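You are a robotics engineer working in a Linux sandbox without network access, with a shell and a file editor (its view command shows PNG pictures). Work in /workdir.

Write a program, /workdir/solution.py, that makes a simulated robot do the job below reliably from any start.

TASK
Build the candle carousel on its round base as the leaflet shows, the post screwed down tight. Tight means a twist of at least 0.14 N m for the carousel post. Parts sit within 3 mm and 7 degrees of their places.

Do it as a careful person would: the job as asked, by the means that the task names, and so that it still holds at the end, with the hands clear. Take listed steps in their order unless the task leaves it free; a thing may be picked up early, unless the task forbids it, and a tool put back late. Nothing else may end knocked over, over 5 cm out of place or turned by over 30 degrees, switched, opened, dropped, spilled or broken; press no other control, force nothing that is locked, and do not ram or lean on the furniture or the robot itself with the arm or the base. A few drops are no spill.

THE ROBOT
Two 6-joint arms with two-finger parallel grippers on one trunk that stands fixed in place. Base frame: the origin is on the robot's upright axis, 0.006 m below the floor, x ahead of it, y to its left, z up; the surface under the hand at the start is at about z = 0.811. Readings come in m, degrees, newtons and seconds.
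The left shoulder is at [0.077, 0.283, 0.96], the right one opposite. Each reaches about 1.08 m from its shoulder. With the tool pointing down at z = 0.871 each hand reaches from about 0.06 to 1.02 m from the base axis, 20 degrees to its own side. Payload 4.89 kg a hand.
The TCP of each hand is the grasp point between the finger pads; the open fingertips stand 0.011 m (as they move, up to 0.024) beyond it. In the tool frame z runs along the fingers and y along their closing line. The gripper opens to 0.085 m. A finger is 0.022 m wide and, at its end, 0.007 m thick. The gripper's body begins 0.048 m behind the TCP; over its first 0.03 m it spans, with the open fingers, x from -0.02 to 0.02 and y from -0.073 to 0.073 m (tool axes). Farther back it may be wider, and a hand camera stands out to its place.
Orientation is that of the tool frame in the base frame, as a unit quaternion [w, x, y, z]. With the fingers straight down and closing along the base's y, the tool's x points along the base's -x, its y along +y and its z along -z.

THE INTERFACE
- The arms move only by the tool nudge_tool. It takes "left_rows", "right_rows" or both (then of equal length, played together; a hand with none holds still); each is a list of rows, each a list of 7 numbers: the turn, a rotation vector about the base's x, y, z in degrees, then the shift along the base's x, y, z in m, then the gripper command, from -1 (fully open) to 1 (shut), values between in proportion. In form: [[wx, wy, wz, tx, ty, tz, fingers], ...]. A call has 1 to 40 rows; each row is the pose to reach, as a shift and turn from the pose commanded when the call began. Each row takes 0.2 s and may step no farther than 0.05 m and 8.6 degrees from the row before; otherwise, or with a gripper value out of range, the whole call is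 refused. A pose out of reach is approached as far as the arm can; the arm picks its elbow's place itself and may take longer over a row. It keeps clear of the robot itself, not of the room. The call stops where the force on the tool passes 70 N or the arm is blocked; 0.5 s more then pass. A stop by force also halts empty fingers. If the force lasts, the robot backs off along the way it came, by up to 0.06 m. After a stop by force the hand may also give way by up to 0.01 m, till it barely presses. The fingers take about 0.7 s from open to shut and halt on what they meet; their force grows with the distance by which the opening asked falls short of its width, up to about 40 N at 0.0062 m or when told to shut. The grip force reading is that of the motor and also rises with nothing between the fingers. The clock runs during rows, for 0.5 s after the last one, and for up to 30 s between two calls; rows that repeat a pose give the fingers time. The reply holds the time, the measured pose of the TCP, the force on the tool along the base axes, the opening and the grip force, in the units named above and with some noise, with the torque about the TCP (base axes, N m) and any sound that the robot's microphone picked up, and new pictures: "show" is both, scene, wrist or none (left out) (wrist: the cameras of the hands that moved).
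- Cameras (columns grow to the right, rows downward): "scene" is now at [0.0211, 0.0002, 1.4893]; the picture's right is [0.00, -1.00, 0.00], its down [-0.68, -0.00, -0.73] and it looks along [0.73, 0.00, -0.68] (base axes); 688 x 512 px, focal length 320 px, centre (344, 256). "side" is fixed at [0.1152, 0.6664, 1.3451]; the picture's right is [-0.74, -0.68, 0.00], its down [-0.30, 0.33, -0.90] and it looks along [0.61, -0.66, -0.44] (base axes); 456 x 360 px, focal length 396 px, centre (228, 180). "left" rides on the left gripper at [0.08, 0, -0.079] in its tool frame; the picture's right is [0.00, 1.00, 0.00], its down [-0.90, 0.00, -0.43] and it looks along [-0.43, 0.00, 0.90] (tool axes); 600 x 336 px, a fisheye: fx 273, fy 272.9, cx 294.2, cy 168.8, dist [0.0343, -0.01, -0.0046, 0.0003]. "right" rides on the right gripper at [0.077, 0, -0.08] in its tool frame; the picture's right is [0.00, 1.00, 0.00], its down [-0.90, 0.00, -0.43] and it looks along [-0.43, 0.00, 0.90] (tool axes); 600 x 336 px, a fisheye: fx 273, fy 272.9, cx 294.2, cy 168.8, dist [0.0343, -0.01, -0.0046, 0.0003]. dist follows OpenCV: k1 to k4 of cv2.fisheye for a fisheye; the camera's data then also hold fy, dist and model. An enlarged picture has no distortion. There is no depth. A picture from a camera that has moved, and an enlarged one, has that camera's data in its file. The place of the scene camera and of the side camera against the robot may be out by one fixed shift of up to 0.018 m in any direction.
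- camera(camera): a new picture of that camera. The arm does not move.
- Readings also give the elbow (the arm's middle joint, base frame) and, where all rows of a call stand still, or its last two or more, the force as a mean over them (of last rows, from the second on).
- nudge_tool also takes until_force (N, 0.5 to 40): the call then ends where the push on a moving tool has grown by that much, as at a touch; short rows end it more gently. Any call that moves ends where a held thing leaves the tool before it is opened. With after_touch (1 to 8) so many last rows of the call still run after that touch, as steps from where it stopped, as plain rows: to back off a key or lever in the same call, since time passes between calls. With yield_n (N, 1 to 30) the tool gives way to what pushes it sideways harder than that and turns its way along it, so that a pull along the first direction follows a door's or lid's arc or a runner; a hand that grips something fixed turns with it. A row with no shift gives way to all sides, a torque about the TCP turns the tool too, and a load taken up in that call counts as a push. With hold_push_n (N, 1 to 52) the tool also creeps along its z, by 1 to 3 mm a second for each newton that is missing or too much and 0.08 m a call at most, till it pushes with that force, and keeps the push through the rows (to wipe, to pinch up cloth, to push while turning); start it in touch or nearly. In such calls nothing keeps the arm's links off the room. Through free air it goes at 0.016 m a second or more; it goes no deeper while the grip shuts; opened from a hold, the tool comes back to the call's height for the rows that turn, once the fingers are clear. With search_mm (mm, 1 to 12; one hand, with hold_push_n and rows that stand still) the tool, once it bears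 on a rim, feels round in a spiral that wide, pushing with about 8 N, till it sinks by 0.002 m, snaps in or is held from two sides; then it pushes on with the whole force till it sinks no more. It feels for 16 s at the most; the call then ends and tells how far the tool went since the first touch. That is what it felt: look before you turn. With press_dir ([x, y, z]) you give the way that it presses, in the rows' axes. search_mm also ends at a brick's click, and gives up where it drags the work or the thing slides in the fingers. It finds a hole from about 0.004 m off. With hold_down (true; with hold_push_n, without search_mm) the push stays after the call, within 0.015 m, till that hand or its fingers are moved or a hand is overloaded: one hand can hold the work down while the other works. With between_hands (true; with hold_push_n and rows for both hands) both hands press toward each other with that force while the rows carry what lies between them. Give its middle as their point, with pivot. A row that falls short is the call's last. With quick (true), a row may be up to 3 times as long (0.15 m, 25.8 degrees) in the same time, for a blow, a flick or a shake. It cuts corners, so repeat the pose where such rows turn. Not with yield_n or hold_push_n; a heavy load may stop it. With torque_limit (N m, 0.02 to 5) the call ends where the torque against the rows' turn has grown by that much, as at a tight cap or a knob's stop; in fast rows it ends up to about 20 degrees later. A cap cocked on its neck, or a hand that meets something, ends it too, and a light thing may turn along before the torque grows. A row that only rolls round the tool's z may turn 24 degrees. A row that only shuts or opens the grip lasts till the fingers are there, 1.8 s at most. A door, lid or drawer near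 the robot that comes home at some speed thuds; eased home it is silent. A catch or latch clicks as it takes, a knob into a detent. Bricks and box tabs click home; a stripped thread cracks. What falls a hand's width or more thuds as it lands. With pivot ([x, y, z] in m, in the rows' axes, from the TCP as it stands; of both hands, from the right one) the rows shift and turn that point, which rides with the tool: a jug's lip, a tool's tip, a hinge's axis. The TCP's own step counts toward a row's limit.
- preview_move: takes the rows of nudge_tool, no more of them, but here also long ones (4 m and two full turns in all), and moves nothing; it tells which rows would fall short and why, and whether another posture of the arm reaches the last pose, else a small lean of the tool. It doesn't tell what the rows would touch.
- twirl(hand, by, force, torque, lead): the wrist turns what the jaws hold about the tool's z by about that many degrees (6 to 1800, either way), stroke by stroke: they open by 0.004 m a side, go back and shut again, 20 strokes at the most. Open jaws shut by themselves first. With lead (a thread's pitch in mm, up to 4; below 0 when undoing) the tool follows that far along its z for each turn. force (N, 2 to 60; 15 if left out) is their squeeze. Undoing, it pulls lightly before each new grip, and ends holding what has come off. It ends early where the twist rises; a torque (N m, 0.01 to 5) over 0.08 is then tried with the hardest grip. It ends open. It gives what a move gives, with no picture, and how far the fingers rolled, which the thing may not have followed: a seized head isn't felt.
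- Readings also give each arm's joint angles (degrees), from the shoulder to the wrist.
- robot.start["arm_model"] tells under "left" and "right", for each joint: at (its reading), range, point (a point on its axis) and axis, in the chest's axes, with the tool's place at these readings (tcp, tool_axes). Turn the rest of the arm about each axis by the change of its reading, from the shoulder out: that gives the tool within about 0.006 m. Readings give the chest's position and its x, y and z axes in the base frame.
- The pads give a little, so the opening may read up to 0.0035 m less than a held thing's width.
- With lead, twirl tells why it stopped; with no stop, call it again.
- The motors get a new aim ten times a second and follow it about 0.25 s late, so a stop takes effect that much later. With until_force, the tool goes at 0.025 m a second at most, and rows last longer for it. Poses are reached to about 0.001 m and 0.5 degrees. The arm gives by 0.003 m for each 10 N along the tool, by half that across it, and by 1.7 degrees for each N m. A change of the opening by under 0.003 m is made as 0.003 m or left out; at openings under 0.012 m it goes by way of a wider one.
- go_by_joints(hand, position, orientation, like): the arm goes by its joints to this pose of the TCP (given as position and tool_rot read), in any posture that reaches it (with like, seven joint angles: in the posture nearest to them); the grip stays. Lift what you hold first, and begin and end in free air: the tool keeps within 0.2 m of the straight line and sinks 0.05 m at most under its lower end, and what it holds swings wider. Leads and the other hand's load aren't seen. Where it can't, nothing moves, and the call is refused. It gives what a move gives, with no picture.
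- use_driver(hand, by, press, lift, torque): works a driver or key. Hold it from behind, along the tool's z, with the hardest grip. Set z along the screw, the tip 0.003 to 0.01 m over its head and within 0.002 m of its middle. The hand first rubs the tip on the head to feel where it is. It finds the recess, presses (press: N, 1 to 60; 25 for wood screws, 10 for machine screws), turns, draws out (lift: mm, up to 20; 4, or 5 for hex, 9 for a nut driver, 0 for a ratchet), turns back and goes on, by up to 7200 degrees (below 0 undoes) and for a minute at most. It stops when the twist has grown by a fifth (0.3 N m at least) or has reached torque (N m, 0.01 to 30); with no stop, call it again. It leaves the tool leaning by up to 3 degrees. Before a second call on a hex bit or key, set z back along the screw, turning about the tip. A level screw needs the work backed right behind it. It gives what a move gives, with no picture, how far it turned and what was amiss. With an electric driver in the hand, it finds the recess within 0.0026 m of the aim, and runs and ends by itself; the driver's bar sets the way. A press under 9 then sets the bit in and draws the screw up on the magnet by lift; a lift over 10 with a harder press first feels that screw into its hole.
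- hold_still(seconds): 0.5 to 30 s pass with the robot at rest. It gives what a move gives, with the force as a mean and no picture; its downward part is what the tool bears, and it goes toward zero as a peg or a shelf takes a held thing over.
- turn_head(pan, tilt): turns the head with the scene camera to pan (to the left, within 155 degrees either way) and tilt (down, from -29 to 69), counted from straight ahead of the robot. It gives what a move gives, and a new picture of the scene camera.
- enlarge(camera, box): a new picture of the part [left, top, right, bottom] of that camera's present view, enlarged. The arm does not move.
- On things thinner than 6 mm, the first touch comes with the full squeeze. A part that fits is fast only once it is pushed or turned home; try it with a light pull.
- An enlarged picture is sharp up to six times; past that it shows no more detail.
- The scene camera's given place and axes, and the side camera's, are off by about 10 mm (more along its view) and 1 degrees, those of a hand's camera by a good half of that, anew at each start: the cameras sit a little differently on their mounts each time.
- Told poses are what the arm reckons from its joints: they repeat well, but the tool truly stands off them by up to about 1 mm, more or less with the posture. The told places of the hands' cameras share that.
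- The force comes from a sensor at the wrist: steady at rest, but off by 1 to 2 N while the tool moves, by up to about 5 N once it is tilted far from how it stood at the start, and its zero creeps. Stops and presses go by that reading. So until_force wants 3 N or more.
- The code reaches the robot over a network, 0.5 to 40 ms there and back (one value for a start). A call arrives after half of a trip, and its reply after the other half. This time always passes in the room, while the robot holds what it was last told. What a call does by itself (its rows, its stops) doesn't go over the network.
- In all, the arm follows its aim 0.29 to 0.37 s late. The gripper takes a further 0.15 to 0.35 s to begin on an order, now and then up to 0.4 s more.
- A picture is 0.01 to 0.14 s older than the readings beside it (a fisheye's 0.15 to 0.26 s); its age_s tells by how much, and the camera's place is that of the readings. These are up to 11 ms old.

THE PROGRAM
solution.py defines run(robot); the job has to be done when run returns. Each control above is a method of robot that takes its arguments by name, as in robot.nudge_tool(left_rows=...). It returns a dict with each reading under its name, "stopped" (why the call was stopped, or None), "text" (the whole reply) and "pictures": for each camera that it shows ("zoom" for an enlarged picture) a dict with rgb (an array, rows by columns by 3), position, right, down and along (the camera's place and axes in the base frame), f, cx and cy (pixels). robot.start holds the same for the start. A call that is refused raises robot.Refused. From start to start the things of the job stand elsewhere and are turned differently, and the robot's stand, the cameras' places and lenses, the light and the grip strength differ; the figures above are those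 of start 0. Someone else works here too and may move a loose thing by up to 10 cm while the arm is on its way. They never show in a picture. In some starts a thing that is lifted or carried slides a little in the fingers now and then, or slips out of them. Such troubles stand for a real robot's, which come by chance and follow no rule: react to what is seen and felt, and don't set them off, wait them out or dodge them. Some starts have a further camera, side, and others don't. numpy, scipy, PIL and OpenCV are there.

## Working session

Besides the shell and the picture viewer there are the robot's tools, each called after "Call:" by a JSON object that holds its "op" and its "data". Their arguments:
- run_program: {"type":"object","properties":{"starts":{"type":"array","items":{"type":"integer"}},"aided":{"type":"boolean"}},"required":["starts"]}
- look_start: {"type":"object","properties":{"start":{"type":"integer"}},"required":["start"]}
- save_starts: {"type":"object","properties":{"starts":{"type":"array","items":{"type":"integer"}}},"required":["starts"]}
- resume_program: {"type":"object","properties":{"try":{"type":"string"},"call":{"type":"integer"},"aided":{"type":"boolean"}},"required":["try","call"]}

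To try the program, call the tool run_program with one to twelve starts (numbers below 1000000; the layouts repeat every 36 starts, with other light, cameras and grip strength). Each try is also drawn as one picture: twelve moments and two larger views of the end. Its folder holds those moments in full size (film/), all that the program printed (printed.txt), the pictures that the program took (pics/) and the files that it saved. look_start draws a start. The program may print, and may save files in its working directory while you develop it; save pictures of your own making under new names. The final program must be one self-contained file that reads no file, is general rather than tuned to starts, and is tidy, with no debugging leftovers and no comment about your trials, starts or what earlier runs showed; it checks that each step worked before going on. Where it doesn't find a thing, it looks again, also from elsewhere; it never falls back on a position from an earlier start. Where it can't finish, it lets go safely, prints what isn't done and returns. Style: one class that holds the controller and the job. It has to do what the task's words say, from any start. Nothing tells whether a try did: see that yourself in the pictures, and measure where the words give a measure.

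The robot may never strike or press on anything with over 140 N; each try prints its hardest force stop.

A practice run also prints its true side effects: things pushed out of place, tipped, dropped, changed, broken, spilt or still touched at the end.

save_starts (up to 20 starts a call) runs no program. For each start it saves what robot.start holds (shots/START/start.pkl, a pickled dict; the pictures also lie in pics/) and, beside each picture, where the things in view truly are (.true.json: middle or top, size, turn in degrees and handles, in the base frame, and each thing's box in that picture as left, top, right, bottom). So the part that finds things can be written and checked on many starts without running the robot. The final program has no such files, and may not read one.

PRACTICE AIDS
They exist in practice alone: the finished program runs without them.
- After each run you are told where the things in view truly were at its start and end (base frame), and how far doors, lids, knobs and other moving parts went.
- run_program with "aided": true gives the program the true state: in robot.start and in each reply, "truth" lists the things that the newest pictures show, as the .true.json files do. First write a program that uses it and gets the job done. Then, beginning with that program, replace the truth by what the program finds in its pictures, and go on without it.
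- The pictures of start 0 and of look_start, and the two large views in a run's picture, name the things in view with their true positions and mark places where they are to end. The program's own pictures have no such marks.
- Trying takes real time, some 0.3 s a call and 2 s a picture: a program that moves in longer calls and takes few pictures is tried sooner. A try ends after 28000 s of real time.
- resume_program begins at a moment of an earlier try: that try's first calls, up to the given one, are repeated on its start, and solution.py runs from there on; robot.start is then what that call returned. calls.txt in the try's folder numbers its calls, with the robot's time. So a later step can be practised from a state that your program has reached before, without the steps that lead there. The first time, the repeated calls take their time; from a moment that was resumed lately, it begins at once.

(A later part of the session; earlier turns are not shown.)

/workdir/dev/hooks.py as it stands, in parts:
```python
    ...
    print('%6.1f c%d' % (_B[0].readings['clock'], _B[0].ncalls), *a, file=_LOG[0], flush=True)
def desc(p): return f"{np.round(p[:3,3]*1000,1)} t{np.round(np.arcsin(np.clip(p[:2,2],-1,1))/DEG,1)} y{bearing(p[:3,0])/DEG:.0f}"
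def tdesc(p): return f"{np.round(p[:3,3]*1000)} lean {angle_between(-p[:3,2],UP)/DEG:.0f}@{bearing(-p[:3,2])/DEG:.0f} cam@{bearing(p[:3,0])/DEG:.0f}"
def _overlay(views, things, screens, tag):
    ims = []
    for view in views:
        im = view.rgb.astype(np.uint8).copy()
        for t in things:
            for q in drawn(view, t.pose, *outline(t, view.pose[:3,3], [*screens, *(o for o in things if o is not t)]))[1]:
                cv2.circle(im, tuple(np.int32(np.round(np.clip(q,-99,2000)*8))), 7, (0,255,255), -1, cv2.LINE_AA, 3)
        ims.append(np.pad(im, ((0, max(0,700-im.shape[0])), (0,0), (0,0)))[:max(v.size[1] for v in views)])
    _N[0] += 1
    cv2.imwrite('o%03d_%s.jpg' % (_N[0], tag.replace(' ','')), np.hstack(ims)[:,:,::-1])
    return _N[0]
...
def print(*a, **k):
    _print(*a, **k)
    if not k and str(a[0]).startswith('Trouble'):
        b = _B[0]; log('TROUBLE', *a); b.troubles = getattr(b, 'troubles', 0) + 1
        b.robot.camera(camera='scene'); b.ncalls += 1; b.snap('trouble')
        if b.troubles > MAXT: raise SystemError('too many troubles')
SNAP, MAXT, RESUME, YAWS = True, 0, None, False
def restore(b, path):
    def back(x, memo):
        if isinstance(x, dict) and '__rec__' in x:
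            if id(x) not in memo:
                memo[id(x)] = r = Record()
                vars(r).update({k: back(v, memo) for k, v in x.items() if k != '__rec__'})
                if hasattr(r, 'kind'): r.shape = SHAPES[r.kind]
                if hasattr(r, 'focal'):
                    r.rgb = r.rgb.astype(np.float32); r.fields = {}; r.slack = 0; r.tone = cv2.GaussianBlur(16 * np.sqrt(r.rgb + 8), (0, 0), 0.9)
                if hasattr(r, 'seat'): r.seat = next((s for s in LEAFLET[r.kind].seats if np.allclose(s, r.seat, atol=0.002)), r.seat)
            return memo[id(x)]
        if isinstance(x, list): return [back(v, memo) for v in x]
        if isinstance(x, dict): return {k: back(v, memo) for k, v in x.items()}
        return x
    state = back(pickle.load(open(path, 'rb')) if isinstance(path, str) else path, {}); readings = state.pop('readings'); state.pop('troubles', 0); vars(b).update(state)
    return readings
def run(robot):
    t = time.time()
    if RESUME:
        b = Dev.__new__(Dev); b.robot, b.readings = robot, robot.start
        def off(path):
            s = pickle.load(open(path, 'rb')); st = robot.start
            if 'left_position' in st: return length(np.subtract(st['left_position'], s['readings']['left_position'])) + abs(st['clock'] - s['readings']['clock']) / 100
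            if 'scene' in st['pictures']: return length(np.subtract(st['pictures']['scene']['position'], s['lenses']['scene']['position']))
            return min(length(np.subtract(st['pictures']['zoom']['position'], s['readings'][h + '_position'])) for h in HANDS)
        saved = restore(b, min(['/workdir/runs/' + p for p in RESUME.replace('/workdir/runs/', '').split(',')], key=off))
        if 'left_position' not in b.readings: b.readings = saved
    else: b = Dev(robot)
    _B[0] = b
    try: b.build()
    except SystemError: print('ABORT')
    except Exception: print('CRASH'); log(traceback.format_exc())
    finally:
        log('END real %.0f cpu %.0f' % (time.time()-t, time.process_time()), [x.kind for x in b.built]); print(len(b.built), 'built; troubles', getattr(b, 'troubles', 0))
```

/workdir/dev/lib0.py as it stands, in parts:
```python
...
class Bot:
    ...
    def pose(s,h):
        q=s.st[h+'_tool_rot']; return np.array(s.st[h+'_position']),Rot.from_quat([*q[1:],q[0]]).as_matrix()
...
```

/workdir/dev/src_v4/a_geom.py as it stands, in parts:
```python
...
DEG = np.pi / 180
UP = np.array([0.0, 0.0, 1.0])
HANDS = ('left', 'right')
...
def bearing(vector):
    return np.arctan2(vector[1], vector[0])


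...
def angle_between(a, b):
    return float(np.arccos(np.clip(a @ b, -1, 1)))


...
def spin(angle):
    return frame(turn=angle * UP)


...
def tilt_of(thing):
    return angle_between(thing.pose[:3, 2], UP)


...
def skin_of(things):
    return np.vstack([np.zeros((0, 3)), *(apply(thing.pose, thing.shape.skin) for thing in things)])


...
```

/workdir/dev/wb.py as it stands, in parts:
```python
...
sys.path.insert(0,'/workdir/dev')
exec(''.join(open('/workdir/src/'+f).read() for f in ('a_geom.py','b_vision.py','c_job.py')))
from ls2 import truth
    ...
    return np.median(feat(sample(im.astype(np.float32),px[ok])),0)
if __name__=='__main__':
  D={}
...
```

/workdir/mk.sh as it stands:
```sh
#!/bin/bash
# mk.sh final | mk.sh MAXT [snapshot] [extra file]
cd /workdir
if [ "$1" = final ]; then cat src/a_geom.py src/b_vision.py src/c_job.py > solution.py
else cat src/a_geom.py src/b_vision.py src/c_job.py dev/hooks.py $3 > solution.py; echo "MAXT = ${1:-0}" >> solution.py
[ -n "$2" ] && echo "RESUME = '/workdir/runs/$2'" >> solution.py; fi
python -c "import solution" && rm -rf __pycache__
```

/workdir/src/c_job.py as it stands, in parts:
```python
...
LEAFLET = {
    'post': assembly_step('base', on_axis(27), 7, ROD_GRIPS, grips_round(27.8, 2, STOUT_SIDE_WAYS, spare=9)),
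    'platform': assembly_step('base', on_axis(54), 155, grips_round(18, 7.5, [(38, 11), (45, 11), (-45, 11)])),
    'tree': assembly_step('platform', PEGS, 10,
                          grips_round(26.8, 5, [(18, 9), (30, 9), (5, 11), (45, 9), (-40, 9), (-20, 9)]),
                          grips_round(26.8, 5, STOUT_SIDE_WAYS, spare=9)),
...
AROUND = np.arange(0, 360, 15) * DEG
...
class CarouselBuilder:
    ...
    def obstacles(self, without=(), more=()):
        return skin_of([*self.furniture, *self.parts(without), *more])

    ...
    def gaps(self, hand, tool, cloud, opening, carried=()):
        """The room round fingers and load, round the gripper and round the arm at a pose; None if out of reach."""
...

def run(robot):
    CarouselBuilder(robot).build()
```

```bash
cd /workdir && cat > dev/g1.py <<'E'
import sys,pickle
exec(''.join(open('/workdir/src/'+f).read() for f in ('a_geom.py','b_vision.py','c_job.py')))
H=open('/workdir/dev/hooks.py').read(); exec(H[H.index('def restore'):H.index('def run(')]); exec(H[H.index('def desc'):H.index('def _overlay')])
np.set_printoptions(precision=1,suppress=True,linewidth=200)
def snap(p):
    b=CarouselBuilder.__new__(CarouselBuilder); b.readings=restore(b,'/workdir/runs/'+p); return b
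if __name__=='__main__':
  for p in sys.argv[1:]:
    b=snap(p); cloud=b.obstacles(); print(p,'table %.1f'%(b.table*1000),'base',desc(b.built[0].pose))
    for t in b.loose:
        if t.kind=='tree' and tilt_of(t)>0.5:
            print('  tree',desc(t.pose),'tilt %.0f'%(tilt_of(t)/DEG),'low %.1f'%((skin_of([t])[:,2].min()-b.table)*1000),'score %.2f'%t.score)
            for g in LEAFLET['tree'].grips[6:]:
                best=None
                for turn in AROUND:
                    tool=t.pose@spin(turn+bearing(t.pose[2,:3]))@g.pose
                    for h in HANDS:
                        G=b.gaps(h,tool,cloud,g.opening)
                        if G is not None and (best is None or G.min()>best[0].min()): best=(G,h,turn/DEG,b.gaps(h,tool,np.zeros((1,3)),g.opening)[0],b.gaps(h,tool,b.obstacles([t]),g.opening)[0])
                if best and best[0].min()>-.004: print('     lean %.0f'%(angle_between(-g.pose[:3,2],UP)/DEG),best[0]*1000,best[1],'%.0f'%best[2],'table %.1f others %.1f'%(best[3]*1000,best[4]*1000))
E
python dev/g1.py 033_start85/snap207.pkl 033_start85/snap292.pkl 033_start85/snap300.pkl 033_start85/snap308.pkl 033_start86/snap313.pkl 033_start111/snap373.pkl; awk '$1>420 && $1<450' runs/033_start85/log.txt | grep "fit o" | cut -c1-120| tr -s ' ' | tail -16;  awk '$1>645 && $1<690' runs/033_start86/log.txt | grep "fit o.*tree" | cut -c1-120| tr -s ' '
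```

```text
033_start85/snap207.pkl table 804.0 base [545.8 162.1 804.8] t[0.  0.1] y-3
  tree [544.7 286.1 810.3] t[-16.3 -64.9] y-108 tilt 71 low -4.0 score 0.85
     lean 55 [ 4.6  4.3 -1.3] left 180 table 4.6 others 4.6
     lean 55 [ 4.6 11.7 -1.3] left 0 table 4.6 others 4.6
     lean 68 [ 4.7 16.9 38. ] left 180 table 6.1 others 6.1
     lean 66 [ 4.7 16.1 32.9] left 0 table 5.7 others 5.7
     lean 82 [ 3.6 20.2 38. ] left 180 table 3.6 others 3.6
     lean 100 [ 0.3 10.8 38. ] left 180 table 0.3 others 0.3
     lean 100 [ 0.3  5.9 38. ] left 0 table 0.3 others 0.3
033_start85/snap292.pkl table 804.0 base [544.6 162.1 804.3] t[0.1 0. ] y-3
  tree [462.9 295.2 810.3] t[ 16.  -73.8] y133 tilt 92 low -7.8 score 0.68
     lean 82 [-2.3 12.2 28.9] left 180 table -2.3 others -2.3
     lean 100 [-1.8 20.5 38. ] left 180 table -1.8 others -1.8
     lean 100 [-1.8 20.5 38. ] left 0 table -1.8 others -1.8
033_start85/snap300.pkl table 804.0 base [545.4 161.6 803.9] t[0.1 0. ] y-3
  tree [463.3 295.4 809.6] t[ 15.6 -74.4] y145 tilt 91 low -8.3 score 0.66
     lean 82 [-2.6 13.9 32.5] left 180 table -2.6 others -2.6
     lean 100 [-2.4 20.5 38. ] left 180 table -2.4 others -2.4
     lean 100 [-2.4 20.5 38. ] left 0 table -2.4 others -2.4
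033_start85/snap308.pkl table 804.0 base [545.  161.3 804.1] t[ 0.1 -0. ] y-3
  tree [454.4 291.2 821.3] t[ 23.2 -63.4] y114 tilt 102 low -0.6 score 0.83
     lean 66 [-3.3  1.1 18.1] left 15 table -3.3 others -3.3
     lean 82 [-2.1  0.3 38. ] left 195 table -2.1 others -2.1
     lean 100 [ 4.7 20.6 38. ] left 180 table 7.6 others 7.6
     lean 100 [ 4.7 20.6 38. ] left 0 table 7.6 others 7.6
     lean 125 [ 4.7 20.1 38. ] left 180 table 6.0 others 6.0
     lean 125 [ 4.7 20.1 38. ] left 0 table 6.0 others 6.0
     lean 140 [-1.8 16.6 38. ] right 15 table -1.8 others -1.8
033_start86/snap313.pkl table 803.4 base [601.5   9.3 803.8] t[-0. -0.] y-12
  tree [665.7 254.8 811.7] t[-88.3   1.6] y-51 tilt 91 low -5.4 score 0.61
     lean 55 [-1.7 16.7 38. ] left 180 table -1.7 others -1.7
     lean 45 [-2.   1.9 38. ] left 180 table -2.0 others -2.0
     lean 55 [-1.7 16.7 38. ] right 0 table -1.7 others -1.7
     lean 68 [-0.9 19.2 38. ] left 180 table -0.9 others -0.9
     lean 66 [-1.2 19.  14.9] right 0 table -1.2 others -1.2
     lean 82 [ 0.3 20.1 38. ] left 180 table 0.3 others 0.3
     lean 100 [ 0.2 20.5 38. ] left 180 table 0.2 others 0.2
     lean 125 [-2.3 20.1 38. ] left 180 table -2.3 others -2.3
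033_start111/snap373.pkl table 799.9 base [519.4  42.5 799.3] t[-1.1 -0.8] y-7
  tree [590.5 211.5 801.8] t[ 23.7 -63.7] y-97 tilt 79 low -8.8 score 0.62
     lean 55 [-3.3 16.4 29.8] left 180 table -3.3 others -3.3
     lean 55 [-3.3 16.4 29.8] left 0 table -3.3 others -3.3
     lean 68 [-2.1 19.2 38. ] left 180 table -2.1 others -2.1
     lean 66 [-2.4 19.  38. ] left 0 table -2.4 others -2.4
     lean 82 [-1.7 19.8 38. ] left 180 table -1.7 others -1.7
 421.1 c207 fit o080 base [545. 161.5 803.8] t[0. 0.1] y-3 share 0.83 col 0.74
 421.1 c207 fit o081 base [545.8 162.1 804.8] t[0. 0.1] y-3 share 0.80 col 0.64 slack [ 0. -0.2 0.4]
 421.1 c207 fit o082 platform [545.5 162. 858.7] t[-0. -0.1] y97 share 0.78 col 0.96 slack [-0. -0.1 -0.1]
 438.7 c211 fit o083 tree [533.4 280.3 807.4] t[ -6.3 -70.5] y-108 share 0.10 col 0.11
 438.7 c211 fit o084 tree [535.3 274.7 812.2] t[-21.7 -44.5] y-112 share 0.13 col 0.09
 438.7 c211 fit o085 tree [559.3 283.2 792.4] t[-26.7 -44.3] y-112 share 0.07 col 0.10
 445.9 c216 fit o086 base [545.4 161.6 803.8] t[0.1 0. ] y-3 share 0.85 col 0.71
 445.9 c217 fit o087 tree [541.6 191.2 862.9] t[-0.7 -0.2] y97 share 0.09 col 0.09
 445.9 c218 fit o088 tree [520.8 141.9 863.4] t[-0.5 0.1] y97 share 0.11 col 0.11
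 445.9 c219 fit o089 tree [573.7 149.7 863.5] t[0.1 0.2] y97 share 0.07 col 0.10
 445.9 c220 fit o090 tree [577.4 359.6 802.6] t[-0.1 -0.2] y-0 share 0.80 col 0.95 det 0.55
 445.9 c221 fit o091 tree [603. 564.4 803.9] t[ 1.4 -1.1] y0 share 0.37 col 0.95 det 0.45
 445.9 c221 fit o092 tree [603.3 566.3 802.3] t[ 5. -3.] y0 share 0.81 col 0.95 det 0.45
 445.9 c222 fit o093 tree [461.3 291.8 813.6] t[ 5.5 -76.8] y-85 share 0.45 col 0.94 det 0.34
 445.9 c222 fit o094 tree [462.9 295.2 810.3] t[ 16. -73.8] y133 share 0.68 col 0.93 det 0.34
 651.2 c310 fit o114 tree [573.8 23.2 863.8] t[-0. 0.1] y32 share 0.02 col 0.12
 651.2 c311 fit o115 tree [647.6 252.9 803.4] t[-0.1 0.1] y-0 share 0.16 col 0.80 det 0.21
 651.2 c311 fit o116 tree [651.8 253.9 813.7] t[-19.9 -12.1] y-3 share 0.19 col 0.95 det 0.21
 651.2 c312 fit o117 tree [664.2 253.4 817.2] t[-77.7 -2.4] y-177 share 0.43 col 0.95 det 0.36
 651.2 c312 fit o118 tree [665.7 254.8 811.7] t[-88.3 1.6] y-51 share 0.61 col 0.95 det 0.36
 658.6 c317 fit o120 tree [575.1 24.6 864. ] t[-0.4 -0.2] y32 share 0.08 col 0.11
 658.6 c318 fit o121 tree [664.6 248.9 814.7] t[-81.2 8.7] y-8 share 0.56 col 0.93 det 0.35
 658.6 c318 fit o122 tree [664.3 251.3 820.8] t[-78. 4.9] y-7 share 0.73 col 0.92 det 0.35
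 672.8 c322 fit o123 tree [665. 251.1 823.8] t[-77.1 4.5] y-7 share 0.85 col 0.93
```

```bash
cd /workdir && sed -n '/^def body/,/^def fingertip/p' src/a_geom.py | head -120; grep -n "view.tone\|\.rgb\|fields\|\[:, 2\].min()" src/*.py
```

```text
def body(kind, pose):
    return Record(kind=kind, shape=SHAPES[kind], pose=pose)


def moved(thing, pose):
    return Record(**{**vars(thing), 'pose': pose})


def others(things, one):
    return [thing for thing in things if thing is not one]


def middle_of(thing):
    return apply(thing.pose, thing.shape.middle)


def tilt_of(thing):
    return angle_between(thing.pose[:3, 2], UP)


def displaced(thing, shift, turn):
    """The thing's pose after a shift in the room's axes and a turn about its middle in its own axes."""
    middle = frame(thing.shape.middle)
    return frame(shift) @ thing.pose @ middle @ frame(turn=turn) @ inverse(middle)


def holder_of(thing):
    """The piece of the candle block round a standing candle or sleeve, as a list."""
    racked = thing.kind in RACKED and tilt_of(thing) < 20 * DEG
    return [body('holder', frame(thing.pose[:3, 3] - RACK_FLOOR * UP))] if racked else []


def skin_of(things):
    return np.vstack([np.zeros((0, 3)), *(apply(thing.pose, thing.shape.skin) for thing in things)])


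def gap_to(thing, points, limit):
    """The distance from the thing to the nearest of the points, up to the limit; negative inside it."""
    shape = thing.shape
    local = (points - thing.pose[:3, 3]) @ thing.pose[:3, :3]
    for axis in range(3):
        local = local[(local[:, axis] > shape.low[axis] - limit) & (local[:, axis] < shape.high[axis] + limit)]
    if not len(local):
        return limit
    x, y, r0, z0, z1, slope = shape.cones.T[:, :, None]
    radius = r0 + slope * (np.clip(local[:, 2], z0, z1) - z0)
    past_cones = np.stack([np.hypot(local[:, 0] - x, local[:, 1] - y) - radius,
                           np.maximum(z0 - local[:, 2], local[:, 2] - z1)], -1)
    past_boxes = np.maximum(shape.boxes[:, :1] - local, local - shape.boxes[:, 1:])
    return min((np.linalg.norm(np.maximum(past, 0), axis=-1) + np.minimum(past.max(-1), 0)).min(initial=limit)
               for past in (past_cones, past_boxes))


def screened(shape, points, eye, margin):
    """Which points the shape, grown by the margin, hides from the eye. A margin below zero is for its own points."""
    ray = 0.8 * (eye - points) + 1e-12  # ends short of the camera's own housing
    x, y, r0, z0, z1, slope = (shape.cones if margin > 0 else shape.cones[:shape.own_cones]).T[:, :, None]
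    bottom, top = (z0 - margin / 3 - points[:, 2]) / ray[:, 2], (z1 + margin / 3 - points[:, 2]) / ray[:, 2]
    first, last = np.maximum(np.minimum(bottom, top), 0), np.minimum(np.maximum(bottom, top), 1)
    dx, dy = points[:, 0] - x, points[:, 1] - y
    radius, growth = r0 + margin + slope * (points[:, 2] - z0), slope * ray[:, 2]
    a = ray[:, 0] ** 2 + ray[:, 1] ** 2 - growth ** 2
    b = dx * ray[:, 0] + dy * ray[:, 1] - radius * growth
    t = np.stack([first, last, np.clip(-b / a, first, last)])
    in_cone = (last > first) & (a * t * t + 2 * b * t + dx * dx + dy * dy < radius ** 2).any(0)
    near, far = (shape.boxes[:, :1] - margin - points) / ray, (shape.boxes[:, 1:] + margin - points) / ray
    in_box = np.minimum(near, far).max(-1, initial=0) < np.maximum(near, far).min(-1, initial=1)
    return in_cone.any(0) | in_box.any(0)


def in_sight(points, eye, screens):
    seen = np.ones(len(points), bool)
    rays = unit(points - eye)
    for screen in screens:
        offset, size = middle_of(screen) - eye, length(screen.shape.high - screen.shape.middle) + 12 * MM
        if (rays @ offset).max(initial=0) ** 2 < offset @ offset - size ** 2:
            continue
        local = inverse(screen.pose)
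        margin = {'link': 12 * MM, 'gripper': 3 * MM, 'fingers': 1.5 * MM}.get(screen.kind, 0.5 * MM)
        seen &= ~screened(screen.shape, apply(local, points), apply(local, eye), margin)
    return seen


def outline(thing, eye, screens=()):
    """Points and tangents, in the thing's own frame, of the edges that the eye sees of it."""
    shape, local_eye = thing.shape, apply(inverse(thing.pose), eye)
    middle, along, face = shape.edges.transpose(1, 0, 2)
    ray = local_eye - middle
    facing = np.sign((face * ray).sum(1) * (np.cross(along, face) * ray).sum(1))
    points, tangents = [middle - facing[:, None] * face], [along]
    x, y, radius, z, slope = shape.flanks.T
    cosine = (radius + slope * (local_eye[2] - z)) / np.hypot(local_eye[0] - x, local_eye[1] - y)
    shows = np.abs(cosine) < 1
    for side in (-1, 1):
        angle = np.arctan2(local_eye[1] - y, local_eye[0] - x) + side * np.arccos(np.clip(cosine, -1, 1))
        points.append(np.c_[x + radius * np.cos(angle), y + radius * np.sin(angle), z][shows])
        tangents.append(np.c_[slope * np.cos(angle), slope * np.sin(angle), np.ones_like(z)][shows])
    points, tangents = np.vstack(points), unit(np.vstack(tangents))
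    seen = ~screened(shape, points, local_eye, -0.15 * MM) if len(shape.cones) else np.ones(len(points), bool)
    seen[seen] = in_sight(apply(thing.pose, points[seen]), eye, screens)
    return points[seen], tangents[seen]


# ---------------------------------------------------------------------------------------------------- the arms

UPPER_ARM, FOREARM, WRIST_OFFSET, WRIST_LINK, TOOL_LENGTH = 0.425, 0.392, 0.134, 0.1, 0.2422


def shoulder_of(hand):
    return np.array([0.06, 0.42 * SIDE[hand], 0.96])


def fingertip(opening):
src/b_vision.py:10:    return Record(rgb=rgb, tone=cv2.GaussianBlur(16 * np.sqrt(rgb + 8), (0, 0), 0.9), fields={}, slack=0.0,
src/b_vision.py:45:    if blur not in view.fields:
src/b_vision.py:46:        gx, gy = (cv2.Sobel(view.tone, -1, *order) / 4 for order in ((1, 0), (0, 1)))
src/b_vision.py:49:        view.fields[blur] = (1.3 * tensor[..., :2] / (tensor[..., 2:] + 0.3)).astype(np.float32)
src/b_vision.py:50:    return view.fields[blur]
src/b_vision.py:71:        red, green, blue = np.moveaxis(np.log(sample(view.rgb, pixels) + 10), -1, 0)
src/b_vision.py:147:    left, middle, right = (sample(view.tone, np.clip(line + k * aside, 0, view.size - 1)) for k in (-1, 0, 1))
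src/c_job.py:206:            lowest = skin_of(self.arm(hand, tool)[:2] + self.carried(hand, tool))[:, 2].min()
src/c_job.py:599:        part.attitude = frame(-np.r_[middle_of(part)[:2], skin_of([part])[:, 2].min()]) @ part.pose
```

```bash
cd /workdir && awk 'length>120{print FILENAME": "FNR": "length}' src/*.py; rm -rf runs/00[3-9]_* runs/01[0-7]_*; ./mk.sh 30
```

```text
(no output)
```

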